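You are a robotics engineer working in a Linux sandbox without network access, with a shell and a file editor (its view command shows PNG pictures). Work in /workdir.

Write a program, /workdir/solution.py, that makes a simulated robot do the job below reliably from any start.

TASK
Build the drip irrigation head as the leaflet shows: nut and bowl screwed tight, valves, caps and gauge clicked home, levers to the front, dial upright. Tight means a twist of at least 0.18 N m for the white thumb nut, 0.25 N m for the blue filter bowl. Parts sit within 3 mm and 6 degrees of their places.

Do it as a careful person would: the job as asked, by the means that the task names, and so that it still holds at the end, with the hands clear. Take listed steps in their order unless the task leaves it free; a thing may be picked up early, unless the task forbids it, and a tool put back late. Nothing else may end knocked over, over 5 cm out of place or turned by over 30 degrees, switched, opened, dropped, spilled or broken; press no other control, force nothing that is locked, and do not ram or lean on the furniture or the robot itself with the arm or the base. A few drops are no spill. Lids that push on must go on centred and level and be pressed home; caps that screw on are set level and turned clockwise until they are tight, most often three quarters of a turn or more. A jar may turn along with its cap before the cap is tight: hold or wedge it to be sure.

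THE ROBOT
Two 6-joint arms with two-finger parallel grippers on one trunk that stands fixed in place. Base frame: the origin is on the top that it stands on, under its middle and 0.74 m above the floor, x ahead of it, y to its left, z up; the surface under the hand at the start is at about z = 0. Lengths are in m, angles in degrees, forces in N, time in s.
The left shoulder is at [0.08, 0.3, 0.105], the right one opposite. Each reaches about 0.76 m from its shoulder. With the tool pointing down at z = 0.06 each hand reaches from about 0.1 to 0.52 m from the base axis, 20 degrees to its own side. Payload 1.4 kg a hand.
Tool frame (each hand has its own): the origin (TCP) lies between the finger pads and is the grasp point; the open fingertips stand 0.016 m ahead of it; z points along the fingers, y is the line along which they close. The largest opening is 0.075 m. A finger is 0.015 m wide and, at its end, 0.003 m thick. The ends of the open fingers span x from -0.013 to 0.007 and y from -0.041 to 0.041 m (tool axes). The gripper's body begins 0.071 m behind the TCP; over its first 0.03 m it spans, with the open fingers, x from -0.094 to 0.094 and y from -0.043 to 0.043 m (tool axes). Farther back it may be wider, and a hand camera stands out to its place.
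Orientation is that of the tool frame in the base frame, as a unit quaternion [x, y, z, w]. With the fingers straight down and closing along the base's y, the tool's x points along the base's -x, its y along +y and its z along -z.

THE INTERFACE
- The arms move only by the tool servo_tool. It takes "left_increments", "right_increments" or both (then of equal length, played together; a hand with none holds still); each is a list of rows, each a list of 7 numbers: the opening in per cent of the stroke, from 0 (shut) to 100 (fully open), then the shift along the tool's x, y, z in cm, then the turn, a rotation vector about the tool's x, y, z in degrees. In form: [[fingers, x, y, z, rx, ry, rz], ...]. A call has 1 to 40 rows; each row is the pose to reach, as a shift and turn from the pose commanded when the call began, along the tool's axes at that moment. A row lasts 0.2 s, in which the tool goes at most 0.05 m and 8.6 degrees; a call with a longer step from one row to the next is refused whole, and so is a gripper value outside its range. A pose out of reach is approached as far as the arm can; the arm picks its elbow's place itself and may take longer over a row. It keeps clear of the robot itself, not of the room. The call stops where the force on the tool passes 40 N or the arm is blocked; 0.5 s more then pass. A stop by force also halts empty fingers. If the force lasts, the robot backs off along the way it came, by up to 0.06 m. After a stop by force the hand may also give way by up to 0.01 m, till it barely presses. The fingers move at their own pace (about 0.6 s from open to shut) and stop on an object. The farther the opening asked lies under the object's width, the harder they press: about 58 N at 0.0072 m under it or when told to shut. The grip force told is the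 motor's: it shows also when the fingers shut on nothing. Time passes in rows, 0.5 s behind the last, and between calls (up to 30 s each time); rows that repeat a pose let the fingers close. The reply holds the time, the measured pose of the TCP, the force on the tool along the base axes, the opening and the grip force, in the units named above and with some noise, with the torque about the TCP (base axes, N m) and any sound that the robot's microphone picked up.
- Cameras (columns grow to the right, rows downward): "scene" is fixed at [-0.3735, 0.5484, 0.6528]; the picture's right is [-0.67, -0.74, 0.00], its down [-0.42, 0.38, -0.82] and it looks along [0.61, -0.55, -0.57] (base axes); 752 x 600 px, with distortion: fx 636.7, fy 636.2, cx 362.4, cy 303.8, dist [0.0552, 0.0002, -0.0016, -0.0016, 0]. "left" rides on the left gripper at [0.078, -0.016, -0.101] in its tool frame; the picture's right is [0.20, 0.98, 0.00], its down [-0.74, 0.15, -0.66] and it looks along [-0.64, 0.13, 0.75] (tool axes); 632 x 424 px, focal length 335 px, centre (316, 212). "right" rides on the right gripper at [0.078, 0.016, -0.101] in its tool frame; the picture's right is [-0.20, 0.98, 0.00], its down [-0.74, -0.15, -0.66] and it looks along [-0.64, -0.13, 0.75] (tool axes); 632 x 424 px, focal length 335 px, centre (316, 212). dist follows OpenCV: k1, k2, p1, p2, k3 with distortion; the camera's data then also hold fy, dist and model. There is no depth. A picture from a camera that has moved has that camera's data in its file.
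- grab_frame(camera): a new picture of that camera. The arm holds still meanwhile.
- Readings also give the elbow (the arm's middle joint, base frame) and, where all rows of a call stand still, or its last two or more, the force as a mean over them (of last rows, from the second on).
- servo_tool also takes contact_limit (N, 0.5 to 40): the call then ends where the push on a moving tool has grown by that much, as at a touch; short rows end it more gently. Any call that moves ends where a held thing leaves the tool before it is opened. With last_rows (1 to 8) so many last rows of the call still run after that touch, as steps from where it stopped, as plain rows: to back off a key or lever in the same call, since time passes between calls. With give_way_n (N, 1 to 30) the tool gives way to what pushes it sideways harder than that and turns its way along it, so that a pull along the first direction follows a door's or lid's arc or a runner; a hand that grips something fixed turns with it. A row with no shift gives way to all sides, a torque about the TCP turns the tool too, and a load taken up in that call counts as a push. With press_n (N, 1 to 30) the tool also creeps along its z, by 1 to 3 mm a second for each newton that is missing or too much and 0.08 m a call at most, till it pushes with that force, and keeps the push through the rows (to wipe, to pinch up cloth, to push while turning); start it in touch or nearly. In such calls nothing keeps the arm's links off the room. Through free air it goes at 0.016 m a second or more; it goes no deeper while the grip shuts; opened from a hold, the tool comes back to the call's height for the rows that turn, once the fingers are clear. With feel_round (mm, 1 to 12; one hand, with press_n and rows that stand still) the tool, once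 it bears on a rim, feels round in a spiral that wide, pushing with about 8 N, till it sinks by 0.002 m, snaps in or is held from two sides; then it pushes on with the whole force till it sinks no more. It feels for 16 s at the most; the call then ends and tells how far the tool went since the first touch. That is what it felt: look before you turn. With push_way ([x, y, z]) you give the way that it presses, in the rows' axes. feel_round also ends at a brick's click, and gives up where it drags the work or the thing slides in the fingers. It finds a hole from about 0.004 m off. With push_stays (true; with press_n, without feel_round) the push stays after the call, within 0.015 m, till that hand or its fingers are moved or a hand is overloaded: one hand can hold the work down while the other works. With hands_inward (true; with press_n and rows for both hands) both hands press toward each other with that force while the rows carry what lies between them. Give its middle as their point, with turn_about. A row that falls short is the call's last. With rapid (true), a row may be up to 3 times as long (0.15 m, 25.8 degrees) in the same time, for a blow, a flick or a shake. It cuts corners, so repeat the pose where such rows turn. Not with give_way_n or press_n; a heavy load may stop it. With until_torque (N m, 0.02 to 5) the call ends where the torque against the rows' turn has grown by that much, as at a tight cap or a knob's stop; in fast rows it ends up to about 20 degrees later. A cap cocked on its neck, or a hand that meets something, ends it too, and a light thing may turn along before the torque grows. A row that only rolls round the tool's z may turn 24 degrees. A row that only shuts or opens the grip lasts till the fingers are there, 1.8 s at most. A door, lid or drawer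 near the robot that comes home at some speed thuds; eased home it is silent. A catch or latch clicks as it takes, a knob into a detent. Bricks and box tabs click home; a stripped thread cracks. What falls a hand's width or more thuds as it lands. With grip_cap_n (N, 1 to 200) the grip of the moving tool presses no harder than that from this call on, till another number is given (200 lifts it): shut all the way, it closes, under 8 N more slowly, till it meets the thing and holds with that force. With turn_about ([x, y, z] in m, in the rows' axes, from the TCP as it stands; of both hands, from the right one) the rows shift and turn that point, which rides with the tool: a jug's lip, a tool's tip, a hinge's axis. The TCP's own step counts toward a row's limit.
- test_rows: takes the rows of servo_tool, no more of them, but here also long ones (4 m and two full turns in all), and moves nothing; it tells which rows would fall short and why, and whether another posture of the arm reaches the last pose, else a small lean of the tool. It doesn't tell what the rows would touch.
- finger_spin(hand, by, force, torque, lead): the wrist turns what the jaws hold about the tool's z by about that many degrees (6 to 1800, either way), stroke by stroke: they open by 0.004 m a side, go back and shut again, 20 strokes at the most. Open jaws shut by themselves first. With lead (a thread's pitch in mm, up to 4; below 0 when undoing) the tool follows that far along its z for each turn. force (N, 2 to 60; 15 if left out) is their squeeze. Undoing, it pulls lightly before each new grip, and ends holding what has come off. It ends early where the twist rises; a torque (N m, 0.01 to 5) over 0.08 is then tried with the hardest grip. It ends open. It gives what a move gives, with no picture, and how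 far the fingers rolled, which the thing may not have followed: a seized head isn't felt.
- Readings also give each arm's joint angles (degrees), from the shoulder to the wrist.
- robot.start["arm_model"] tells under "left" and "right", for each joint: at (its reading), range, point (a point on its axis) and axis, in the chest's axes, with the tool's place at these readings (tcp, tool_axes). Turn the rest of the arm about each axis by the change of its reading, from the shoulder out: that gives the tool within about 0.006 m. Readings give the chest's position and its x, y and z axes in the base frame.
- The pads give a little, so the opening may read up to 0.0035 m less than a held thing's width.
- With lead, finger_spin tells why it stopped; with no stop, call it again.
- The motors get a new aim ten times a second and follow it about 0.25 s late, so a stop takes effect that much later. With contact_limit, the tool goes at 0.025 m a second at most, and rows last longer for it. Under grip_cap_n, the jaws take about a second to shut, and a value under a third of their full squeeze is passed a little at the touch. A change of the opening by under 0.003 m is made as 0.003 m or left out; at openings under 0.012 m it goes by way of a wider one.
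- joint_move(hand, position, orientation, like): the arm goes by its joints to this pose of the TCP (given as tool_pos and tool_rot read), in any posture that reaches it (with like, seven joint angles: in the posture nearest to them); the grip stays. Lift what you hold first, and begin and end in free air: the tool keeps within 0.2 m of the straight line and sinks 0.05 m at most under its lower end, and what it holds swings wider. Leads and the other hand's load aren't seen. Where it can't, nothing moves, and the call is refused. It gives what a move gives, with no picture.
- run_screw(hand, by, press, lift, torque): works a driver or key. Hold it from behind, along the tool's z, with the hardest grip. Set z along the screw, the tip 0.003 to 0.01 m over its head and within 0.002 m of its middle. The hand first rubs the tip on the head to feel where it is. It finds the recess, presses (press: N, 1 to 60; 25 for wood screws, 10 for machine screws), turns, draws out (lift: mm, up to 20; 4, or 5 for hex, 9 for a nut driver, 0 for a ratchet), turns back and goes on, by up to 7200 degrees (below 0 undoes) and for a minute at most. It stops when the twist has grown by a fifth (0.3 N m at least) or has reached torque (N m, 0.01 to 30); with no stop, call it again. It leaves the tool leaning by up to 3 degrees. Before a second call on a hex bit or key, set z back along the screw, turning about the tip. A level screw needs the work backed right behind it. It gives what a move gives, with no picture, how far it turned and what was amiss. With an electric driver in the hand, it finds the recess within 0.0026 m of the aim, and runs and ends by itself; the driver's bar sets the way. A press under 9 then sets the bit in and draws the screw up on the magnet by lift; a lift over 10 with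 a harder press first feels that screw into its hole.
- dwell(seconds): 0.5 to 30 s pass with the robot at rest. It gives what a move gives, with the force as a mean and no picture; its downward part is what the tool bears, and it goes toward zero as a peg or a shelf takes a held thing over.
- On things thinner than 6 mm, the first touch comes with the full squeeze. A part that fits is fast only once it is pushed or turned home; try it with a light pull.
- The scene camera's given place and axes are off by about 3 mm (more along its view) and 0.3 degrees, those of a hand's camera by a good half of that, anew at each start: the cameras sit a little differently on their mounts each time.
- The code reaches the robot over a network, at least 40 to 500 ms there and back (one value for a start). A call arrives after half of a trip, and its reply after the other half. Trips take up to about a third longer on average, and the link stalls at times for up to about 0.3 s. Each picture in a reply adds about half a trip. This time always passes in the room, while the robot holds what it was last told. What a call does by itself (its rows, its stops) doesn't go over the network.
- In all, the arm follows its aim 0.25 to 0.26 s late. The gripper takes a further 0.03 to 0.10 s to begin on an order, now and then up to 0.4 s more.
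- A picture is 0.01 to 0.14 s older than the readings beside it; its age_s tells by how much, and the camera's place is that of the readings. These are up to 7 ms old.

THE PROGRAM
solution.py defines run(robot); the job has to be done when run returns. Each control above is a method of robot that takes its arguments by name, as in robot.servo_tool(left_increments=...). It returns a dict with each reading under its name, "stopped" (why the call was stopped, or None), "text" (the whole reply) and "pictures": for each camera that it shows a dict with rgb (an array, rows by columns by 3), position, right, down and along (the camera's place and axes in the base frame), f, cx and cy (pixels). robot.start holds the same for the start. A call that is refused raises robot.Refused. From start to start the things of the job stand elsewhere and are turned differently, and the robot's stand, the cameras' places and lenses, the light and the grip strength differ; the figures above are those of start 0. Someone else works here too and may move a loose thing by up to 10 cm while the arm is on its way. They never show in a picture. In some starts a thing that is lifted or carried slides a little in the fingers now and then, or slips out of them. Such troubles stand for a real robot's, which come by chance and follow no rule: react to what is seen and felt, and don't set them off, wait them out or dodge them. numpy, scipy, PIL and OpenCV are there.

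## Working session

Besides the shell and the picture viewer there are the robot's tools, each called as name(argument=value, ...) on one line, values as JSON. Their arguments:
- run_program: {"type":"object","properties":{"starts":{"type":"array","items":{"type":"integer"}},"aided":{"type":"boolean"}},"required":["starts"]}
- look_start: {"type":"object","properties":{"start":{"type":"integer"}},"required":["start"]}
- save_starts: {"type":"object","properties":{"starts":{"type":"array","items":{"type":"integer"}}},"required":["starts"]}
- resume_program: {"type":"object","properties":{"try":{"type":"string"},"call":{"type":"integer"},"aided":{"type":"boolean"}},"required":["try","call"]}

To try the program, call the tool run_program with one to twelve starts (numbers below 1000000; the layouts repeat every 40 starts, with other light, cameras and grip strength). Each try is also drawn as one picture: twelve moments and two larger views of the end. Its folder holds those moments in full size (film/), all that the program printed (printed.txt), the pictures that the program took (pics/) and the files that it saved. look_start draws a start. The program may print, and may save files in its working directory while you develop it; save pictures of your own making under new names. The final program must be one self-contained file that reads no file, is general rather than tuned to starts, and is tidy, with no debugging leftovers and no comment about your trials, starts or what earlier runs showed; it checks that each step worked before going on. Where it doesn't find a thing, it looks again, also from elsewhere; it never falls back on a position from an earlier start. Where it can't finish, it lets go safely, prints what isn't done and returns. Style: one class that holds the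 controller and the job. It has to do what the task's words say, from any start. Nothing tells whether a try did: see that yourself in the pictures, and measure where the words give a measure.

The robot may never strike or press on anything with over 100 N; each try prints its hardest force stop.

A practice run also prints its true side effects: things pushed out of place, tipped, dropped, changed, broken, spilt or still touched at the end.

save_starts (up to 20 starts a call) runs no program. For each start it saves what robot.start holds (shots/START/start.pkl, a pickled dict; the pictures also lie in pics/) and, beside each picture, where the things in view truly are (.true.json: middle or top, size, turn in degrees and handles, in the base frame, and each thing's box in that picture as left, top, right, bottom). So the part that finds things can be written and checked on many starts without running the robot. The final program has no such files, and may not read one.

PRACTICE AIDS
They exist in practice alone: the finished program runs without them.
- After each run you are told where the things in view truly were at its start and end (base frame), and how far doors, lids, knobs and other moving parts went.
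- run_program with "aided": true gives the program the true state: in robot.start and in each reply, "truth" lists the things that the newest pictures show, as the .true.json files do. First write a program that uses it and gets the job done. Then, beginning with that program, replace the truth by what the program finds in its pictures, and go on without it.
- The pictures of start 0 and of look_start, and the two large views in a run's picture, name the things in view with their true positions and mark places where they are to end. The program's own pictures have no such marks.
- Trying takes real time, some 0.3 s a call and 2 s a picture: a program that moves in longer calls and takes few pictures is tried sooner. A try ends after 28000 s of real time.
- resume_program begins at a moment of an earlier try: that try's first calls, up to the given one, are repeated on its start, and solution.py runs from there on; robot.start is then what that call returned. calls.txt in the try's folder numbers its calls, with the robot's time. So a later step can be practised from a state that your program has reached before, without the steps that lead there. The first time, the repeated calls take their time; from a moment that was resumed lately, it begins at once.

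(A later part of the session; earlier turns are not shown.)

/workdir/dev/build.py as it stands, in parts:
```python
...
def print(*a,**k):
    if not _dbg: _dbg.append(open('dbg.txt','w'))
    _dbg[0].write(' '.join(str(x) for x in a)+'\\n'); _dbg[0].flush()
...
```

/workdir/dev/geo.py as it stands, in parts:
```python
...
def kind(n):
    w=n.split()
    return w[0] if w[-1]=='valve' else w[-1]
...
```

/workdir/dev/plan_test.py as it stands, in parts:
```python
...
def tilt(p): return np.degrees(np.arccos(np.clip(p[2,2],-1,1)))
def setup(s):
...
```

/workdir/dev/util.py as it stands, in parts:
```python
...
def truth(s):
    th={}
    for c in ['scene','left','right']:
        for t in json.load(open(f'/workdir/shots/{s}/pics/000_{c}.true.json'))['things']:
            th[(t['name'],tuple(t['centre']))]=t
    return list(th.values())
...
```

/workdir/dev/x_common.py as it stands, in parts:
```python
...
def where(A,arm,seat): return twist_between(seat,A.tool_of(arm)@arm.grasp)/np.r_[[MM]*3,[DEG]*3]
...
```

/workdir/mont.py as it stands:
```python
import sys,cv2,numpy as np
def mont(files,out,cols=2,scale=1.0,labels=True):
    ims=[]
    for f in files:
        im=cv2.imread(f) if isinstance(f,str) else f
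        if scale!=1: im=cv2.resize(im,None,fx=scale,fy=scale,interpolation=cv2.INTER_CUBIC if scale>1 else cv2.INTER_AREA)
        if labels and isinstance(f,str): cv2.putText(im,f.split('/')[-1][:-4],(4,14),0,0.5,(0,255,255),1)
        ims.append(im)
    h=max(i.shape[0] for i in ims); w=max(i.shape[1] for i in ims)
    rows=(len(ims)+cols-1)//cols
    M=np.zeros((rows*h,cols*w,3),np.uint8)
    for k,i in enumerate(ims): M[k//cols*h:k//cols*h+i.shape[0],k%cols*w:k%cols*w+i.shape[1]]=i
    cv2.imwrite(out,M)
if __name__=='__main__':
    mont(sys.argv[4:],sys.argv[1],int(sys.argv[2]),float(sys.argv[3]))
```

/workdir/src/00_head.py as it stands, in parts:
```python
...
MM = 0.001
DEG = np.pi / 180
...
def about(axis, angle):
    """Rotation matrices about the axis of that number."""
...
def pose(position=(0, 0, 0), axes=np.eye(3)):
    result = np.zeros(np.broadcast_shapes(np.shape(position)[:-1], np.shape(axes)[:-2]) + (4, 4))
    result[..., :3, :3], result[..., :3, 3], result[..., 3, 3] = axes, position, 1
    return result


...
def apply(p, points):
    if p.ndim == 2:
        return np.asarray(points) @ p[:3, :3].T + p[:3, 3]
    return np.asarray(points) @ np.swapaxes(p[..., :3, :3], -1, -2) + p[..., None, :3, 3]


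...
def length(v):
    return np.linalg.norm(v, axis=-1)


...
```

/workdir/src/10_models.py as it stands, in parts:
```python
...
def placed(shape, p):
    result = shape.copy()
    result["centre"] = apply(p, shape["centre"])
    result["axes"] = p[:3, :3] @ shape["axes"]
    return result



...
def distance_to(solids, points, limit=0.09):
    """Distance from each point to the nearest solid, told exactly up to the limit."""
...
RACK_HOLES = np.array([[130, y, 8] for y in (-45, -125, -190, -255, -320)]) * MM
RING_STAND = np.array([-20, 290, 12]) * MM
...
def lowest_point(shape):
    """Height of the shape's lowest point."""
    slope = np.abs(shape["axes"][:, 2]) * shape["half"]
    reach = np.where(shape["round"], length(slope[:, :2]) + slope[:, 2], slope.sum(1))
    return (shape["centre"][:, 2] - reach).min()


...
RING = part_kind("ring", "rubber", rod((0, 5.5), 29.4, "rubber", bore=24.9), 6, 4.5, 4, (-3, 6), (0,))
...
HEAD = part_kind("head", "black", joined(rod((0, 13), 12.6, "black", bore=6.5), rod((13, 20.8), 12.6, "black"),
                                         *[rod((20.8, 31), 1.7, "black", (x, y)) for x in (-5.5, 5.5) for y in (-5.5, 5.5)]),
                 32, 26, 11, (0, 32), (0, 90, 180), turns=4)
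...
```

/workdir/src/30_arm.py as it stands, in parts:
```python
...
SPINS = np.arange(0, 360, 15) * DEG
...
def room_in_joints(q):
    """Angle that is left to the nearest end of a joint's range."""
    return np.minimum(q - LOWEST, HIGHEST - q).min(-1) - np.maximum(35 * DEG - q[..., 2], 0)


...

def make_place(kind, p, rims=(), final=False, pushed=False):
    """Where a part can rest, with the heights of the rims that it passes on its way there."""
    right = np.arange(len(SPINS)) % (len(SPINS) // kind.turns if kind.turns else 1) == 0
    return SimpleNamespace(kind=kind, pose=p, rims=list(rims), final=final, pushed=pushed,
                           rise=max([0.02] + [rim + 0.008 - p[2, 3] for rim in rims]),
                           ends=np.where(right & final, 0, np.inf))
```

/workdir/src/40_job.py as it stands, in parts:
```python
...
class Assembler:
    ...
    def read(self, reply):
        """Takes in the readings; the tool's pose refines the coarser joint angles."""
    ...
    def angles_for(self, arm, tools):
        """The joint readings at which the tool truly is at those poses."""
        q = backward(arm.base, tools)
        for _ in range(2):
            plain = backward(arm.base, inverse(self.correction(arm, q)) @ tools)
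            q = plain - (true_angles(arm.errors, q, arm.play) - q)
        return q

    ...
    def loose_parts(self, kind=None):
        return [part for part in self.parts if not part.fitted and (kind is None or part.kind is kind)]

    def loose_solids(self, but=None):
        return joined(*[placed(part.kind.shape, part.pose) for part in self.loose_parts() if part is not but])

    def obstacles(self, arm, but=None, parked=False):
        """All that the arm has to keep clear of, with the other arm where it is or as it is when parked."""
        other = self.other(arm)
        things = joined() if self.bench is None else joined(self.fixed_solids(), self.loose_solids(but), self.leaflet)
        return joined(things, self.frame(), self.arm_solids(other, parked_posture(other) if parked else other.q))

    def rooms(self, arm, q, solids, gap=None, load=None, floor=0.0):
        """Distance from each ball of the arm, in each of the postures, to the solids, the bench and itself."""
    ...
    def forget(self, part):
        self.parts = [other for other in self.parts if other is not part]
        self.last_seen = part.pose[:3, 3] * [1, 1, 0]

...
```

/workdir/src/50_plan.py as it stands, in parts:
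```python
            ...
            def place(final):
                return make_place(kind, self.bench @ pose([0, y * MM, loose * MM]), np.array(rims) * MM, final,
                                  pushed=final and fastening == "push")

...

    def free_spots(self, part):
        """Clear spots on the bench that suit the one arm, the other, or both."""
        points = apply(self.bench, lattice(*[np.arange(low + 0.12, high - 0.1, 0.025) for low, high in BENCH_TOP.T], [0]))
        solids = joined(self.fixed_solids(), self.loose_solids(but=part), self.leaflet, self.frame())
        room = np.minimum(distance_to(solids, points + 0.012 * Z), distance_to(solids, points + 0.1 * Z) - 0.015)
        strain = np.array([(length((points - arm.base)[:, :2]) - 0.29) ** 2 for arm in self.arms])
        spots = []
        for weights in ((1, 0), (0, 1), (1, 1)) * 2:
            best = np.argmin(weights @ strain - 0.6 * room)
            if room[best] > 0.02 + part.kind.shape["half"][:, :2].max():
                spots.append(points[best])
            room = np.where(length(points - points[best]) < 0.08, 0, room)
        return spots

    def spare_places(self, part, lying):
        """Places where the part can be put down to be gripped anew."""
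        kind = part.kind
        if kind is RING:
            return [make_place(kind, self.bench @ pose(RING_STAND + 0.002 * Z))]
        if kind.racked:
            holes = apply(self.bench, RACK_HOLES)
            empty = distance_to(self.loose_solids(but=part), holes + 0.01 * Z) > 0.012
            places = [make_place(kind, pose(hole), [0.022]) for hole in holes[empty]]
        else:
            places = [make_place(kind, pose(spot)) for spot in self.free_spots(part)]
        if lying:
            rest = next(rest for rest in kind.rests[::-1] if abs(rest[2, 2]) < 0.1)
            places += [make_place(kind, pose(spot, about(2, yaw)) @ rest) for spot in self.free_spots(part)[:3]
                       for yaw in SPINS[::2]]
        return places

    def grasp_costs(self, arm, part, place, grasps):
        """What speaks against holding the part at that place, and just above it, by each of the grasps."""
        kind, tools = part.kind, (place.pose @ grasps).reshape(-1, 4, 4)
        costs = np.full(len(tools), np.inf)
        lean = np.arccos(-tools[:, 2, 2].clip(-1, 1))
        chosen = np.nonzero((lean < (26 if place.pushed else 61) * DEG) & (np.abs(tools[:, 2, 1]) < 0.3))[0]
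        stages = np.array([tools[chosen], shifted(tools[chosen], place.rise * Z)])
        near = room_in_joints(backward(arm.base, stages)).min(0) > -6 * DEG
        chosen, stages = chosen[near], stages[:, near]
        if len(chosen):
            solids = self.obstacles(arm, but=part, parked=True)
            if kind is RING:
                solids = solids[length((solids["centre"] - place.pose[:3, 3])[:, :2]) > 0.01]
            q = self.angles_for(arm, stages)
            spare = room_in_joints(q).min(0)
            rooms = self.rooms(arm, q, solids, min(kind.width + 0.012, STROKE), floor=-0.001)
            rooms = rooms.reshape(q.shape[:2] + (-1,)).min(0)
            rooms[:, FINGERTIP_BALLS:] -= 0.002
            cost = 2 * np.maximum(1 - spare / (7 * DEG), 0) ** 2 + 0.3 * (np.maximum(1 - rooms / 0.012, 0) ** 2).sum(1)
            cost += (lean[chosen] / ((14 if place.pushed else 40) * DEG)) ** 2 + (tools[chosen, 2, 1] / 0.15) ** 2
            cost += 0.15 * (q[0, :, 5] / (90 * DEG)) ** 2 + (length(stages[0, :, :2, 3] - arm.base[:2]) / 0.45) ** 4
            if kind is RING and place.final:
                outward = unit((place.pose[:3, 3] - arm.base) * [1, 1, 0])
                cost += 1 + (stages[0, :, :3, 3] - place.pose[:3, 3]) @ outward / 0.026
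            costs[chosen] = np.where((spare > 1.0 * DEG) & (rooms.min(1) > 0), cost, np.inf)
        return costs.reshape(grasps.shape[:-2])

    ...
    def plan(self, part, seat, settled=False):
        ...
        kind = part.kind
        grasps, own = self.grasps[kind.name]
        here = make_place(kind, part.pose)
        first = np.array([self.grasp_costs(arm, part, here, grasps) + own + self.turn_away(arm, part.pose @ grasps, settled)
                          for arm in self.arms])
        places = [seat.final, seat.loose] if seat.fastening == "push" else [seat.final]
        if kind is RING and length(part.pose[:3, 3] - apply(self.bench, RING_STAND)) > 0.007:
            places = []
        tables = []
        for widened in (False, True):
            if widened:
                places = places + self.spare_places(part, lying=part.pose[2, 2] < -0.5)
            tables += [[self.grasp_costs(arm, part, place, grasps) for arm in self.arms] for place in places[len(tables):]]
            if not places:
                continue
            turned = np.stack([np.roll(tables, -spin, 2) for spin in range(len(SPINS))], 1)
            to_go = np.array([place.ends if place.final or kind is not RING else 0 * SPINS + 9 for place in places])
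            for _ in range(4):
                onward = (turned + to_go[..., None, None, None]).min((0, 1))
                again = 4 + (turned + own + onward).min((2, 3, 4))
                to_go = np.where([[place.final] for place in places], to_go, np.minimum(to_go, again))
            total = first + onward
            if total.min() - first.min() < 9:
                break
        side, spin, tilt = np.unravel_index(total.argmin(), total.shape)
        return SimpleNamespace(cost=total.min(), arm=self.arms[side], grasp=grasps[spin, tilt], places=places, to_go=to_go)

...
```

View /workdir/start0/pics/000_scene.png

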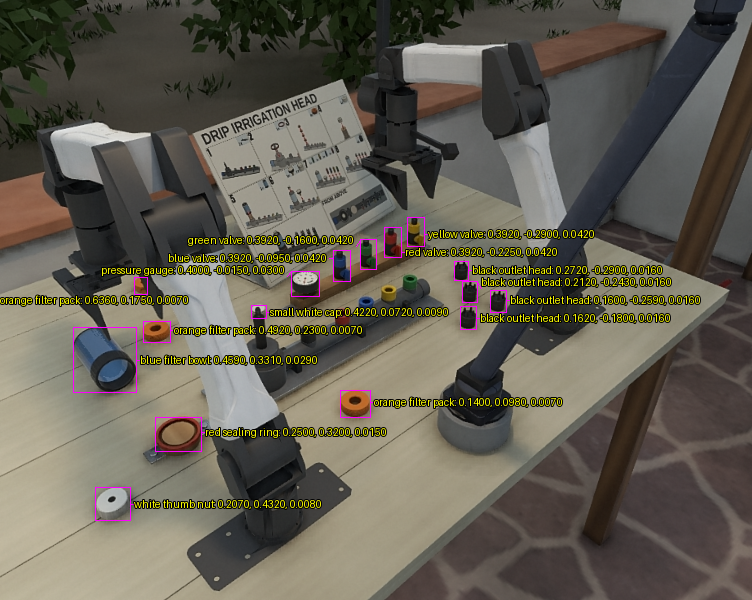

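```bash
cd /workdir/dev; cat util.py; cat x_common.py; cat e10.py
```

```text
import sys; sys.path.insert(0,'/workdir'); sys.path.insert(0,'/workdir/dev')
import numpy as np, cv2, json, pickle, glob
from scipy.spatial.transform import Rotation as Rot
from mont import mont
np.set_printoptions(precision=4,suppress=True,linewidth=190)
def loadpic(png):
    d=json.load(open(png[:-4]+'.json')); d['rgb']=cv2.imread(png)[:,:,::-1].copy(); return d
def truth(s):
    th={}
    for c in ['scene','left','right']:
        for t in json.load(open(f'/workdir/shots/{s}/pics/000_{c}.true.json'))['things']:
            th[(t['name'],tuple(t['centre']))]=t
    return list(th.values())
def origin(s):
    c=[t for t in truth(s%40) if 'ring' in t['name']][0]['centre']
    return np.array([c[0]+0.02,c[1]-0.29,0])
def proj(d,P):
    R=np.array([d['right'],d['down'],d['along']]); X=(np.asarray(P)-d['position'])@R.T
    K=np.array([[d['f'],0,d['cx']],[0,d.get('fy',d['f']),d['cy']],[0,0,1]])
    return cv2.projectPoints(X.reshape(-1,3),np.zeros(3),np.zeros(3),K,np.array(d.get('dist',[0]*5),float))[0].reshape(X.shape[:-1]+(2,))
KIND_OF={'ring':RING,'pack':PACK,'nut':NUT,'cap':CAP,'bowl':BOWL,'gauge':GAUGE,'head':HEAD}
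def truth_parts(A,truth):
    """dev: parts from the truth, in the program's world frame"""
    o=[t for t in truth if 'ring' in t['name']][0]['centre']
    M=A.bench@pose([-o[0]-0.02,-o[1]+0.29,0])
    for t in truth:
        w=t['name'].split(); k=VALVES[w[0]] if w[-1]=='valve' else KIND_OF.get(w[-1])
        if k is None: continue
        c=np.array(t['centre'],float)
        if t['tilt']==0:
            c[2]=t['foot_top_z'][0]
            if w[-1]=='valve': c[0]+=0.008
            p=pose(c,about(2,(t['yaw']+90)*DEG))
        else:
            p=pose(c,about(2,t['yaw']*DEG)@about(1,t['tilt']*DEG))@pose([0,0,-k.height/2])
        A.parts.append(SimpleNamespace(kind=k,pose=M@p,fitted=False))
def calibrate_arms(A,n=4,arms=None):
    pts=apply(A.bench,np.array([[x,y,0.02] for x in (0,0.13) for y in np.arange(-0.3,0.25,0.05)]))
    for arm in A.arms: A.park(arm)
    for arm in arms or A.arms:
        q,seen=A.viewpoints(arm,pts); used=[]
        for k in range(n):
            far=np.min([length(q-u) for u in used],0) if used else 0
            i=np.argmax(np.minimum(seen.sum(1),12)/12+0.5*np.minimum(far,1.3)-0.1*length(q-arm.q))
            used.append(q[i]); A.travel(arm,q[i]); A.look(arm)
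        print(arm.name,'errors',arm.errors[:6]/DEG,arm.errors[24:27]/MM,arm.errors[27:30]/DEG,arm.errors[30:33]/MM)
        A.park(arm)
def down(p,yaw,tilt=0): return pose(p,about(2,yaw*DEG)@about(1,(180-tilt)*DEG))
def radial(arm,p): return np.arctan2(p[1]-arm.base[1],p[0]-arm.base[0])/DEG
AZ=np.arange(24)*15*DEG; TI=np.arange(-170,181,10)*DEG
def extra(r): return {k:v for k,v in r.items() if not k.startswith(('left','right','chest','pictures','text','truth','t')) and v}
def tr(A,w,z=0): print('TRUTH',[(t['centre'],t['yaw'],t['tilt'],t['foot_top_z']) for t in A.truth if w in t['name'] and t['centre'][2]>z])
def tru(r,w,z=0): return [(t['centre'],t['yaw'],t['tilt'],t['foot_top_z']) for t in r.get('truth',[]) if w in t['name'] and t['centre'][2]>z]
def tail(r): return ' | '.join(l for l in r['text'].splitlines() if not l.startswith(('left_','right_','chest','t:','left j','right j')))
def direct(A,part,seat,entry,free=True,tilts=TI,arms=None,dial=0):
    k=part.kind; G=grasps_of(k,AZ,tilts); best=None
    for arm in arms or A.arms:
        c1=A.grasp_costs(arm,part,part.pose,G,((0,0),(0,0.055),(0.03,0)),min(k.width+0.014,STROKE)).reshape(24,-1)
        c2=A.grasp_costs(arm,part,seat,G,((0,0),(entry+0.012,0),(0,0.02)),k.width+0.006).reshape(24,-1)
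        for r in (range(24) if k.turns==0 or not free else range(0,24,24//k.turns)):
            c=c1+np.roll(c2,-r,0); i=np.argmin(c)
            if best is None or c.flat[i]<best[0]: best=(c.flat[i],arm,G[i],seat@pose(axes=about(2,AZ[r])),AZ[i//len(tilts)]/DEG,tilts[i%len(tilts)]/DEG)
    print('PLAN',k.name,'cost %.1f'%best[0],best[1].name,'az',best[4],'tilt',best[5]); return best[1:4]
def misses(robot,n): return ['%.1f'%(length(x[1]['miss'])/MM) for x in robot.log[n:] if x[0]=='note:miss']
def pick(A,arm,part,G,force=200):
    k=part.kind; T=part.pose@G; way=T[:3,2]
    arm.opening=min(k.width+0.014,STROKE)
    A.travel(arm,A.angles_for(arm,shifted(T,-0.055*way))); v=A.look(arm)
    upright=abs(part.pose[2,2])>0.99
    f=A.refit(v,part,spread([4*MM,4*MM,0.5*MM],[0.2*DEG,0.2*DEG,0.01*DEG if upright and k.turns==0 else 5*DEG]),14)
    print('  refit score %.2f n %d'%(f.score,f.count),twist_between(part.pose,f.pose)/np.r_[[MM]*3,[DEG]*3]); 
    if f.score>0.3: part.pose=f.pose
    T=part.pose@G; n=len(A.robot.log)
    A.arrive(arm,shifted(T,-0.02*way),way,within=1.0*MM); A.glide(arm,T,hold=2)
    print('  at grasp',misses(A.robot,n),twist_between(T,A.tool_of(arm))/np.r_[[MM]*3,[DEG]*3])
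    r=A.set_fingers(arm,0,rows=4,grip_cap_n=force); print('  gap',arm.gap,r[arm.name+'_grip_force'],tail(r))
    arm.load=part; arm.grasp=inverse(A.tool_of(arm))@part.pose; arm.grasp[1,3]=0
    A.glide(arm,shifted(A.tool_of(arm),0.03*Z)); print('  lifted gap',arm.gap)
def hover(A,arm,seat,entry,offset=(0,0,0)):
    foot=lambda: arm.grasp[:3,3]
    goal=lambda h: shifted(seat,(entry+h)*Z+offset)@inverse(arm.grasp)
    A.travel(arm,A.angles_for(arm,goal(0.014))); A.fit_load(arm,A.look(arm)); n=len(A.robot.log)
    A.arrive(arm,goal(0.004),-Z,foot(),0.6*MM); A.fit_load(arm,A.look(arm))
    A.trim(arm,goal(0.003),-Z,foot(),0.4*MM); print('  hover',misses(A.robot,n),where(A,arm,seat))
    return goal
def where(A,arm,seat): return twist_between(seat,A.tool_of(arm)@arm.grasp)/np.r_[[MM]*3,[DEG]*3]
def let_go(A,arm,back=0.025):
    part=arm.load; part.pose=A.tool_of(arm)@arm.grasp
    A.drive(arm,[arm.q]); arm.way=np.zeros(6)
    r=A.set_fingers(arm,part.kind.width+0.012,rows=3); arm.load=None; T=A.tool_of(arm)
    r2=A.glide(arm,shifted(T,-back*T[:3,2])); print('  released',tail(r),tail(r2))
def push(A,arm,base_aim,force):
    J=jacobian(arm.base,arm.q)
    return A.drive(arm,[base_aim+J[:3].T@(-force*Z)/STIFFNESS],pace=0.25,hold=2)
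def named(A,kind,near=None):
    c=[p for p in A.parts if p.kind is kind and not p.fitted]
    return min(c,key=lambda p:length(p.pose[:3,3]-(A.bench[:3,3] if near is None else near)))
def lower(A,arm,goal,seat,hs,w):
    for h in hs:
        r=A.glide(arm,goal(h),hold=2,touching=True); print('  down',h,where(A,arm,seat),arm.force,tru(r,w,0.04),tail(r))
def stroke_tools(A,arm,c,z,tilt=0):
    az=np.arange(540,-540,-5); T=np.array([down(np.r_[c[:2],z],a,tilt)@pose(-PADS) for a in az]); q=A.angles_for(arm,T)
    ok=room_in_joints(q)>2*DEG; best=(0,0)
    for i in range(len(az)):
        j=i
        while j+1<len(az) and ok[j+1] and ok[j] and abs(q[j+1,5]-q[j,5])<0.3: j+=1
        if j-i>best[1]-best[0]: best=(i,j)
    print('stroke',q[best[0]]/DEG,q[best[1]]/DEG,(best[1]-best[0])*5)
    return T[best[0]:best[1]+1]
def strokes(A,arm,c,z,w,width,n,forces):
    T=stroke_tools(A,arm,c,z); level=0
    for k in range(n):
        A.glide(arm,T[0],0.8,hold=2) if k==0 else A.follow(arm,list(A.angles_for(arm,T[:i+1][::-1])),0.8,hold=2)
        A.trim(arm,T[0],-Z,PADS,0.8*MM)
        r=A.set_fingers(arm,0,rows=5,grip_cap_n=forces[level]); print('grip',forces[level],arm.gap,r[arm.name+'_grip_force'],tru(r,w,0.04))
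        i=0; step=4; high=0
        while i+step<len(T):
            r=A.follow(arm,list(A.angles_for(arm,shifted(T[i+1:i+step+1],-0.004*Z))),0.5,hold=2,touching=True); i+=step
            lag=arm.aim-arm.q
            lagt=np.linalg.solve(jacobian(arm.base,arm.q).T,lag*STIFFNESS)
            print('  turn',k,i*5,'off',twist_between(T[i],A.tool_of(arm))/np.r_[[MM]*3,[DEG]*3],'lag',lag/DEG,'Tz',r[arm.name+'_wrist_torque'][2],'lagT %.2f'%lagt[5],'gap',arm.gap,tru(r,w,0.04),tail(r))
            if r['stopped'] or 'crack' in r['text']: return
            if lag[5]>1.8*DEG: step=1; high+=1
            if high>5: break
        A.drive(arm,[arm.q]); arm.way=np.zeros(6); r=A.set_fingers(arm,width+0.014,rows=3); print('open',tru(r,w,0.04))
        if high>5: level+=1
        if level==len(forces): break
def screw_test(A,robot,arms):
    calibrate_arms(A,arms=arms); arm=arms[0]
    at=lambda z: A.bench@pose([0,FILTER_Y*MM,z])
    for k in range(4):
        z=0.071+0.014*k
        if not [p for p in A.parts if p.kind is PACK and not p.fitted]: break
        part=named(A,PACK); arm,G,seat=direct(A,part,at(z),0.14-z,arms=arms); pick(A,arm,part,G,20)
        goal=hover(A,arm,seat,0.14-z); lower(A,arm,goal,seat,[h for h in (-0.016,) if h>z-0.14]+[z-0.14],'pack'); let_go(A,arm,max(0.02,0.15-z)); part.fitted=True; part.pose=seat
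    part=named(A,NUT); arm,G,seat=direct(A,part,at(0.127),0.013,tilts=np.array([0.]),arms=arms)
    seat=stroke_tools(A,arm,seat[:3,3],0.15)[0]@inverse(G); seat[2,3]=0.127
    pick(A,arm,part,G,30)
    goal=hover(A,arm,seat,0.013); lower(A,arm,goal,seat,(-0.003,-0.008),'nut')
    A.drive(arm,[arm.q]); arm.way=np.zeros(6); A.set_fingers(arm,0.05,rows=3); arm.load=None
    strokes(A,arm,seat[:3,3],0.142,'nut',0.036,16,(10,20,35,200))
    A.set_fingers(arm,0.05,rows=3); A.glide(arm,shifted(A.tool_of(arm),0.012*Z)); A.look(arm); tr(A,'nut')
def bowl_test(A,robot,arms):
    calibrate_arms(A,arms=arms); arm=arms[0]
    at=lambda z: A.bench@pose([0,FILTER_Y*MM,z])
    part=named(A,BOWL); arm,G,seat=direct(A,part,at(0.058),0.145-0.058,arms=arms); pick(A,arm,part,G,200)
    goal=hover(A,arm,seat,0.145-0.058); lower(A,arm,goal,seat,(-0.03,-0.06),'bowl'); A.fit_load(arm,A.look(arm)); A.arrive(arm,goal(-0.07),-Z,arm.grasp[:3,3],0.4*MM); lower(A,arm,goal,seat,(-0.075,-0.08,-0.086),'bowl')
    let_go(A,arm,0.06); A.look(arm); tr(A,'bowl'); part.pose=shifted(seat,0.01*Z)
    T=stroke_tools(A,arm,seat[:3,3],0.118)[0]; arm.opening=0.072
    A.travel(arm,A.leaning(arm,shifted(T,0.075*Z),PADS)); A.follow(arm,[A.leaning(arm,shifted(T,z*Z),PADS) for z in (0.055,0.04,0.025,0.012)],0.35); A.look(arm); A.arrive(arm,T,-Z)
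    strokes(A,arm,seat[:3,3],0.118,'bowl',0.056,16,(10,20,35,200))
    A.set_fingers(arm,0.072,rows=3); T=A.tool_of(arm); A.follow(arm,[A.leaning(arm,shifted(T,z*Z),PADS) for z in (0.012,0.025,0.04,0.06)],0.35); A.look(arm); tr(A,'bowl')
def go(robot):
    A=Assembler(robot); A.find_bench(); truth_parts(A,robot.start['truth']); s=start_no(robot)
    if s in (13,2): screw_test(A,robot,A.arms[:1])
    else: bowl_test(A,robot,A.arms[:1])
```

```bash
cd /workdir/dev && export OMP_NUM_THREADS=1 && cat > t.py <<'E'
from plan_test import *
s=int(sys.argv[1]); name=sys.argv[2]
A=setup(s)
for seat in A.seats:
    c=A.loose_parts(seat.kind)
    lying=[p for p in c if 20<tilt(p.pose)]
    if name in seat.kind.name and lying: break
    c=[p for p in c if tilt(p.pose)<20] or c
    if c: A.forget(c[0])
    A.parts.append(SimpleNamespace(kind=seat.kind,pose=seat.pose,fitted=True)); seat.done=True
part=lying[0]; kind=part.kind; print(part.pose.round(3), [ (t['centre'],t['yaw'],t['tilt']) for t in truth(s) if kind.name in t['name']])
G,own=A.grasps[kind.name]; T=np.arange(-175,181,5)
for arm in A.arms:
    c=A.grasp_costs(arm,part,make_place(kind,part.pose),G)+own
    print(arm.name,'pick',[(int(SPINS[i]/DEG),int(T[j]),round(c[i,j],1)) for i,j in zip(*np.nonzero(np.isfinite(c)))])
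    for nm,pl in [('final',seat.final),('loose',seat.loose)]+[('spare',p) for p in A.spare_places(part,False)]:
        c=A.grasp_costs(arm,part,pl,G)+own
        ok=np.isfinite(c).any(0); print('   ',nm,pl.pose[:3,3].round(2),T[ok], np.isfinite(c).sum(0)[ok])
E
python3 t.py 0 bowl; python3 t.py 2 head
```

```text
[[-0.012  0.052  0.999  0.404]
 [ 0.001  0.999 -0.052  0.334]
 [-1.     0.    -0.012  0.029]
 [ 0.     0.     0.     1.   ]] [([0.459, 0.331, 0.029], -3.0, 91)]
left pick [(0, 90, np.float64(0.7)), (0, 95, np.float64(0.7)), (0, 100, np.float64(0.7)), (0, 105, np.float64(0.8)), (0, 110, np.float64(0.9)), (0, 115, np.float64(1.0)), (0, 120, np.float64(1.2)), (0, 125, np.float64(1.4)), (0, 130, np.float64(1.6)), (0, 135, np.float64(1.9)), (0, 140, np.float64(2.2)), (0, 145, np.float64(2.5)), (14, 85, np.float64(4.8)), (14, 90, np.float64(3.8)), (14, 95, np.float64(3.8)), (14, 100, np.float64(3.9)), (14, 105, np.float64(3.9)), (14, 110, np.float64(4.0)), (14, 115, np.float64(4.1)), (14, 120, np.float64(4.3)), (14, 125, np.float64(4.5)), (14, 130, np.float64(4.7)), (14, 135, np.float64(5.0)), (14, 140, np.float64(5.3)), (14, 145, np.float64(5.7)), (345, 90, np.float64(4.0)), (345, 95, np.float64(3.8)), (345, 100, np.float64(3.9)), (345, 105, np.float64(3.9)), (345, 110, np.float64(4.0)), (345, 115, np.float64(4.2)), (345, 120, np.float64(4.3)), (345, 125, np.float64(4.5)), (345, 130, np.float64(4.7)), (345, 135, np.float64(5.0)), (345, 140, np.float64(5.3)), (345, 145, np.float64(5.6))]
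    final [0.27 0.17 0.06] [-60 -55 -50 -45 -40 -35 -30 -25  15  20  25  30  35  40  45  50  55  60] [2 3 3 3 2 2 2 2 3 6 7 7 8 8 8 8 8 8]
    loose [0.27 0.17 0.06] [-60 -55 -50 -45 -40 -35 -30 -25  15  20  25  30  35  40  45  50  55  60] [2 3 3 3 2 2 2 2 3 6 7 7 8 8 8 8 8 8]
    spare [0.28 0.49 0.  ] [-60 -55 -50 -45 -40 -35 -30 -25 -20 -15 -10  -5   0   5  10  15  20  25  30  35  40  45  50  55  60] [ 6  7  8  7  8  9 10 11 12 17 17 17 16 16 16 15 15 14 14 13 13 12 12 11 10]
    spare [ 0.33 -0.41  0.  ] [] []
    spare [ 0.13 -0.01  0.  ] [-45 -40 -35 -30 -25 -20 -15 -10  -5   0   5  10  15  20  25  30  35  40  45  50  55  60] [ 2  3  4  4  5  6 12 17 17 17 16 16 15 13 13 11  9  9  9  9  7  7]
    spare [0.33 0.42 0.  ] [-60 -55 -50 -45 -40 -35 -30 -25 -20 -15 -10  -5   0   5  10  15  20  25  30  35  40  45  50  55  60] [ 6  6  6  8  8  8 10 10 12 16 18 16 16 16 16 16 14 14 14 14 12 12 12 11 10]
    spare [ 0.23 -0.43  0.  ] [] []
    spare [0.13 0.09 0.  ] [-60 -55 -50 -45 -40 -35 -30 -25 -20 -15 -10  -5   0   5  10  15  20  25  30  35  40  45  50  55  60] [ 1  2  4  4  6  5  8 12 19 18 18 17 17 16 16 15 15 11  8  7  7  7  7  7  5]
right pick []
    final [0.27 0.17 0.06] [-60 -55 -40  40  45  50  55  60] [1 1 1 4 6 7 8 8]
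    loose [0.27 0.17 0.06] [-60 -55 -40  40  45  50  55  60] [1 1 1 4 6 7 8 8]
    spare [0.28 0.49 0.  ] [] []
    spare [ 0.33 -0.41  0.  ] [-60 -55 -50 -45 -40 -35 -30 -25 -20 -15 -10  -5   0   5  10  15  20  25  30  35  40  45  50  55  60] [ 3  4  5  6  6  8 10 10 12 16 18 16 16 16 16 16 14 14 14 14 12 11 11 11  9]
    spare [ 0.13 -0.01  0.  ] [-60 -55 -50 -45 -40 -35 -30 -25 -20 -15 -10  -5   0   5  10  15  20  25  30  35  40  45  50  55  60] [ 1  2  2  4  5  5  4  5  7 14 17 17 17 16 15 15 13 13 11 10 10 10  9  7  7]
    spare [0.33 0.42 0.  ] [] []
    spare [ 0.23 -0.43  0.  ] [-60 -55 -50 -45 -40 -35 -30 -25 -20 -15 -10  -5   0   5  10  15  20  25  30  35  40  45  50  55  60] [ 8  9 10 10 12 12 14 15 18 18 18 18 16 16 16 16 13 11 11  9  9  9  7  7  6]
    spare [0.13 0.09 0.  ] [-55 -50 -45 -40 -35 -30 -25 -20 -15 -10  -5   0   5  10  15  20  25  30  35  40  45  50  55  60] [ 2  2  3  4  4  5  5  7  7  9 10 16 16 16 15 14 14 12  9  9  9  9  7  6]
[[-0.     0.788 -0.616  0.16 ]
 [-0.    -0.616 -0.788 -0.423]
 [-1.     0.     0.     0.013]
 [ 0.     0.     0.     1.   ]] [([0.193, -0.357, 0.016], -97.0, 0), ([0.15, -0.436, 0.013], 52.0, 90), ([0.163, -0.239, 0.013], 25.0, 90), ([0.329, -0.452, 0.016], -82.0, 0)]
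left pick []
    final [ 0.27 -0.09  0.1 ] [-25 -20 -15 -10  -5  15  20  25] [4 4 3 2 1 7 9 9]
    loose [ 0.27 -0.09  0.1 ] [-60 -55 -50 -45 -40 -35 -30 -25 -20 -15 -10  -5  15  20  25  30  35  40  45  50  55  60] [3 4 4 4 4 4 4 4 4 3 2 1 7 9 9 8 8 8 9 9 8 8]
    spare [0.13 0.02 0.  ] [-40 -35 -30 -25 -20 -15 -10  -5   0   5  10  15  20  25  30  35  40  45] [ 1  1  1  5  6  7  9 12 13 11 11  9  9  9  7  7  6  6]
    spare [ 0.23 -0.53  0.  ] [] []
    spare [ 0.13 -0.08  0.  ] [-40 -35 -30 -25 -20 -15 -10  -5   0   5  10  15  20  25  30  35  40  45] [ 1  1  2  4  5  7 14 16 16 16 15 13 10  8  8  7  7  7]
    spare [0.36 0.29 0.  ] [-45 -40 -35 -30 -25 -20 -15 -10  -5   0   5  10  15  20  25  30  35  40  45] [ 8 10 12 13 17 17 17 17 17 17 16 15 15 15 15 14 13 13 10]
    spare [ 0.13 -0.53  0.  ] [] []
    spare [0.08 0.09 0.  ] [-45 -40 -35 -30 -25 -20 -15 -10  -5   0   5  10  15  20  25  30  35  40  45] [ 2  5  6  8 10 11 11 12 12 10  8 13 12 10 10 10  9  9  9]
right pick [(0, 45, np.float64(2.5)), (0, 50, np.float64(1.4)), (0, 55, np.float64(1.1)), (0, 60, np.float64(0.9)), (0, 65, np.float64(0.7)), (0, 70, np.float64(0.5)), (0, 75, np.float64(0.4)), (0, 80, np.float64(0.4)), (0, 85, np.float64(0.3)), (0, 90, np.float64(0.3)), (0, 95, np.float64(0.4)), (0, 100, np.float64(0.4)), (0, 105, np.float64(0.5)), (0, 110, np.float64(0.6)), (0, 115, np.float64(0.8)), (0, 120, np.float64(1.0)), (0, 125, np.float64(1.2)), (0, 130, np.float64(1.5)), (0, 135, np.float64(2.0)), (14, 50, np.float64(5.5)), (14, 55, np.float64(4.9)), (14, 60, np.float64(4.5)), (14, 65, np.float64(4.3)), (14, 70, np.float64(4.1)), (14, 75, np.float64(4.0)), (14, 80, np.float64(3.9)), (14, 85, np.float64(3.8)), (14, 90, np.float64(3.8)), (14, 95, np.float64(3.9)), (14, 100, np.float64(4.0)), (14, 105, np.float64(4.2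)), (14, 110, np.float64(4.5)), (165, -120, np.float64(4.7)), (165, -115, np.float64(4.4)), (165, -110, np.float64(4.2)), (165, -105, np.float64(4.1)), (165, -100, np.float64(4.0)), (165, -95, np.float64(3.9)), (165, -90, np.float64(3.9)), (165, -85, np.float64(4.0)), (165, -80, np.float64(4.0)), (165, -75, np.float64(4.1)), (165, -70, np.float64(4.2)), (165, -65, np.float64(4.6)), (180, -120, np.float64(1.1)), (180, -115, np.float64(0.8)), (180, -110, np.float64(0.6)), (180, -105, np.float64(0.5)), (180, -100, np.float64(0.4)), (180, -95, np.float64(0.4)), (180, -90, np.float64(0.4)), (180, -85, np.float64(0.4)), (180, -80, np.float64(0.5)), (180, -75, np.float64(0.6)), (180, -70, np.float64(1.4)), (195, -120, np.float64(4.8)), (195, -115, np.float64(4.5)), (195, -110, np.float64(4.6)), (195, -105, np.float64(4.8)), (345, 50, np.float64(5.5)), (345, 55, np.float64(4.9)), (345, 60, np.float64(4.6)), (345, 65, np.float64(4.3)), (345, 70, np.float64(4.1)), (345, 75, np.float64(4.0)), (345, 80, np.float64(3.9)), (345, 85, np.float64(3.9)), (345, 90, np.float64(3.9)), (345, 95, np.float64(3.9)), (345, 100, np.float64(3.9)), (345, 105, np.float64(4.0)), (345, 110, np.float64(4.1)), (345, 115, np.float64(4.3)), (345, 120, np.float64(4.5)), (345, 125, np.float64(4.7)), (345, 130, np.float64(4.9))]
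    final [ 0.27 -0.09  0.1 ] [-25 -20 -15 -10  -5   0   5  10  15  20  25] [ 6  6  8 10 14 17 17 15 15 13 13]
    loose [ 0.27 -0.09  0.1 ] [-60 -55 -50 -45 -40 -35 -30 -25 -20 -15 -10  -5   0   5  10  15  20  25  30  35  40  45  50  55  60] [ 3  3  3  3  7  8  8  6  6  8 10 14 17 17 15 15 13 13 13 11 11 11 10  9  9]
    spare [0.13 0.02 0.  ] [-35 -30 -25 -20 -15 -10  -5   0   5  10  15  20  25  30  35  40  45] [ 1  1  3  7  8 10 13 13 12 13 10 10 10  8  7  7  6]
    spare [ 0.23 -0.53  0.  ] [-45 -40 -35 -30 -25 -20 -15 -10  -5   0   5  10  15  20  25  30  35  40  45] [ 6  6  9 14 18 18 18 17 17 16 16 16 16 15 14 14 14 11 10]
    spare [ 0.13 -0.08  0.  ] [-45 -40 -35 -30 -25 -20 -15 -10  -5   0   5  10  15  20  25  30  35  40  45] [ 3  3  6  6  9 12 11 15 17 17 16 14 12 10  9  8  7  7  5]
    spare [0.36 0.29 0.  ] [45] [1]
    spare [ 0.13 -0.53  0.  ] [-45 -40 -35 -30 -25 -20 -15 -10  -5   0   5  10  15  20  25  30  35  40  45] [12 14 16 19 19 19 18 17 17 17 17 15 15 15 15 13 13 13 11]
    spare [0.08 0.09 0.  ] [-30 -25 -20 -15 -10  -5   0   5  10  15  20  25  30  35  40  45] [ 2  4  7  9 12 15 14 12 12 11 11 11 10 10  8  8]
```

```bash
cd /workdir && python3 - <<'E'
import re
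p='src/50_plan.py'; s=open(p).read()
old=s[s.index("    def spare_places"):s.index("    def grasp_costs")]
new='''    def spare_places(self, part, lying):
        """Places where the part can be put down, upright or lying, to be gripped anew."""
        kind = part.kind
        if kind is RING:
            return [] if lying else [make_place(kind, self.bench @ pose(RING_STAND + 0.002 * Z))]
        if lying:
            rest = next(rest for rest in kind.rests if abs(rest[2, 2]) < 0.1)
            return [make_place(kind, pose(spot, about(2, yaw)) @ rest) for spot in self.free_spots(part, 0.55 * kind.height)
                    for yaw in SPINS[::2]]
        if kind.racked:
            holes = apply(self.bench, RACK_HOLES)
            empty = distance_to(self.loose_solids(but=part), holes + 0.01 * Z) > 0.012
            return [make_place(kind, pose(hole), [0.022]) for hole in holes[empty]]
        return [make_place(kind, pose(spot)) for spot in self.free_spots(part)]

'''
s=s.replace(old,new)
s=s.replace('''    def free_spots(self, part):''','''    def free_spots(self, part, reach=0.0):''')
s=s.replace('''            if room[best] > 0.02 + part.kind.shape["half"][:, :2].max():''','''            if room[best] > 0.02 + max(part.kind.width / 2, reach):''')
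old=s[s.index("        tables = []\n"):s.index("        side, spin, tilt")]
new='''        tables, total, to_go = [], first + np.inf, None
        for lying in (None, False, True) if np.isfinite(first.min()) else ():
            if lying is not None:
                places = places + self.spare_places(part, lying)
            tables += [[self.grasp_costs(arm, part, place, grasps) for arm in self.arms] for place in places[len(tables):]]
            if not places:
                continue
            turned = np.stack([np.roll(tables, -spin, 2) for spin in range(len(SPINS))], 1)
            barred = np.array([place.barred for place in places])
            final = np.array([[place.final] for place in places])
            to_go = barred + np.where(final, 0, 9 if kind is RING else np.inf)
            for _ in range(4):
                onward = (turned + to_go[..., None, None, None]).min((0, 1))
                again = barred + 4 + (turned + own + onward).min((2, 3, 4))
                to_go = np.where(final, to_go, np.minimum(to_go, again))
            total = first + onward
            if total.min() < first.min() + (9 if lying is None else 15):
                break
'''
s=s.replace(old,new)
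open(p,'w').write(s)
p='src/30_arm.py'; s=open(p).read()
old=s[s.index("def make_place"):]
new='''def make_place(kind, p, rims=(), final=False, pushed=False):
    """Where a part can rest, with the heights of the rims that it passes on its way there and the turns it may not have."""
    fits = np.array([lowest_point(placed(kind.shape, p @ pose(axes=about(2, spin)))) > -0.002 for spin in SPINS])
    if final and kind.turns:
        fits = np.arange(len(SPINS)) % (len(SPINS) // kind.turns) == 0
    return SimpleNamespace(kind=kind, pose=p, rims=list(rims), final=final, pushed=pushed, barred=np.where(fits, 0, np.inf),
                           rise=max([0.02] + [rim + 0.008 - p[2, 3] for rim in rims]))
'''
s=s.replace(old,new); open(p,'w').write(s)
E
cd dev; export OMP_NUM_THREADS=1; (python3 plan_test.py 0 17 26 27 29 34 38 39 > /tmp/a.txt 2>&1 &  python3 plan_test.py 2 18 28 36 4 19 10 24 > /tmp/b.txt 2>&1; wait); cat /tmp/a.txt /tmp/b.txt
```

```text
0 16 bowl:FAIL(t91 at [0.4  0.33])(inf) 6s
17 16 bowl:FAIL(t91 at [0.44 0.26])(inf) gaug:LlLsL(16) head:RsR(8) 7s
26 16 bowl:FAIL(t91 at [ 0.44 -0.07])(inf) 4s
27 16 bowl:FAIL(t91 at [0.4  0.33])(inf) gree:RlRsR(15) 6s
29 16 bowl:FAIL(t91 at [0.43 0.24])(inf) head:RsR(8) head:RsR(8) head:RlRsR(12) 10s
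34 16 bowl:FAIL(t91 at [0.48 0.12])(inf) head:RsR(8) head:RsR(8) 4s
38 16 bowl:FAIL(t91 at [0.41 0.13])(inf) head:RlRsR(12) head:LlRsR(20) 18s
39 16 bowl:FAIL(t91 at [0.4  0.33])(inf) head:RsR(8) 6s
2 16 head:RsR(7) head:FAIL(t90 at [ 0.18 -0.23])(inf) 4s
18 16 gaug:LsL(6) head:LsL(8) head:LlLsL(13) 9s
28 15 head:FAIL(t90 at [ 0.13 -0.34])(inf) 4s
36 16 head:RsR(8) head:FAIL(t90 at [ 0.18 -0.25])(inf) 4s
4 16 gaug:RlRsR(14) 7s
19 15 yell:RlLsL(15) head:LsL(9) 6s
10 16 gaug:RlRsR(16) head:RsR(7) 6s
24 16 gaug:LsL(8) head:LsL(11) 5s
```

```bash
cd /workdir && python3 - <<'E'
p='src/50_plan.py'; s=open(p).read()
s=s.replace("room = np.minimum(distance_to(solids, points + 0.012 * Z), distance_to(solids, points + 0.1 * Z) - 0.015)",
"room = np.minimum(distance_to(solids, points + 0.012 * Z, 0.1), distance_to(solids, points + 0.1 * Z, 0.12) - 0.015)")
open(p,'w').write(s)
E
cd dev; export OMP_NUM_THREADS=1; cat > t.py <<'E'
from plan_test import *
for s,xy in ((2,(0.163,-0.239)),(28,(0.13,-0.34)),(36,(0.18,-0.25))):
    A=setup(s)
    part=min(A.loose_parts(HEAD),key=lambda p:length(apply(p.pose,HEAD.middle)[:2]-xy))
    A.parts=[part]
    G,own=A.grasps['head']; T=np.arange(-175,181,5); arm=A.arms[1]
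    print(s,apply(part.pose,HEAD.middle).round(3),part.pose[:3,2].round(2))
    for i,j in [(0,t) for t in (50,70,90,110,130)]+[(12,-t) for t in (50,70,90,110,130)]:
        tool=part.pose@G[i,list(T).index(j)]; q=A.angles_for(arm,tool); r=A.rooms(arm,q,A.obstacles(arm,but=part,parked=True),0.038,floor=-0.001)[0]
        print('  ',i,j,(q/DEG).round(0),'spare %.0f room %.0f ball %d'%(room_in_joints(q)/DEG,r.min()/MM,r.argmin()))
E
python3 t.py; python3 plan_test.py 0 17 26 27 29 34 38 39
```

```text
2 [ 0.163 -0.239  0.013] [-0.91 -0.42  0.  ]
   0 50 [176. -39. 174.  81.  18. -23.] spare -56 room -91 ball 46
   0 70 [  52.  -78.  165.   75.    9. -155.] spare -38 room -81 ball 45
   0 90 [  33.  -46.  156.   70.   -0. -172.] spare -55 room -59 ball 37
   0 110 [  30.  -19.  145.   74.   -2. -176.] spare -59 room -21 ball 37
   0 130 [  28.    4.  133.   83.   -2. -177.] spare -60 room -8 ball 47
   12 -50 [ 39. -79. 165.  55.   9.  11.] spare 1 room -56 ball 49
   12 -70 [ 31. -46. 156.  50.   2.   6.] spare 16 room -60 ball 47
   12 -90 [ 29. -19. 145.  54.  -0.   4.] spare 27 room -50 ball 47
   12 -110 [ 28.   4. 133.  63.  -1.   3.] spare 24 room -8 ball 47
   12 -130 [ 27.  25. 121.  74.  -2.   2.] spare 13 room -22 ball 37
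28 [ 0.143 -0.333  0.013] [0.75 0.66 0.  ]
   0 50 [ 17.  12. 140.  66.  15. -19.] spare 21 room -18 ball 47
   0 70 [ 11. -12. 147.  62.  10. -29.] spare 25 room -22 ball 47
   0 90 [ -4. -35. 153.  63.  -0. -45.] spare 19 room -34 ball 44
   0 110 [-36. -48. 156.  68. -19. -77.] spare 16 room -51 ball 44
   0 130 [ -77.  -32.  156.   78.  -35. -125.] spare -8 room -49 ball 44
   12 -50 [  6. -12. 146.  80.  22. 152.] spare -35 room -35 ball 30
   12 -70 [-15. -36. 152.  75.  16. 126.] spare -9 room -48 ball 39
   12 -90 [-55. -46. 156.  70.   0.  84.] spare 16 room -53 ball 39
   12 -110 [-88. -30. 157.  66. -15.  49.] spare 15 room -48 ball 42
   12 -130 [-103.   -2.  155.   62.  -22.   29.] spare 17 room -32 ball 42
36 [ 0.169 -0.253  0.013] [-1.   -0.07  0.  ]
   0 50 [130. -34. 172.  69.  31. -46.] spare -10 room -82 ball 46
   0 70 [  72.  -65.  165.   72.   18. -114.] spare 3 room -71 ball 45
   0 90 [  32.  -45.  156.   69.   -0. -152.] spare -35 room -65 ball 38
   0 110 [  20.  -20.  145.   74.   -5. -165.] spare -48 room -28 ball 38
   0 130 [  15.    3.  134.   83.   -7. -171.] spare -54 room 5 ball 5
   12 -50 [ 49. -71. 164.  57.  27.  38.] spare 8 room -45 ball 49
   12 -70 [ 26. -45. 156.  51.   7.  20.] spare 16 room -39 ball 47
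   12 -90 [ 18. -20. 145.  55.  -0.  14.] spare 27 room -34 ball 47
   12 -110 [ 14.   3. 134.  63.  -3.  10.] spare 24 room -2 ball 47
   12 -130 [ 12.  24. 122.  73.  -5.   7.] spare 14 room -11 ball 38
0 16 bowl:LlL(8) 7s
17 16 bowl:LlL(8) gaug:LlLsL(16) head:RsR(8) 7s
26 16 bowl:RlR(9) 5s
27 16 bowl:LlL(8) gree:RlRsR(15) 6s
29 16 bowl:LlL(8) head:RsR(8) head:RsR(8) head:RlRsR(12) 9s
34 16 bowl:LlL(9) head:RsR(8) head:RsR(8) 5s
38 16 bowl:LlL(8) head:RlRsR(12) head:LlRsR(20) 16s
39 16 bowl:LlL(8) head:RsR(8) 6s
```

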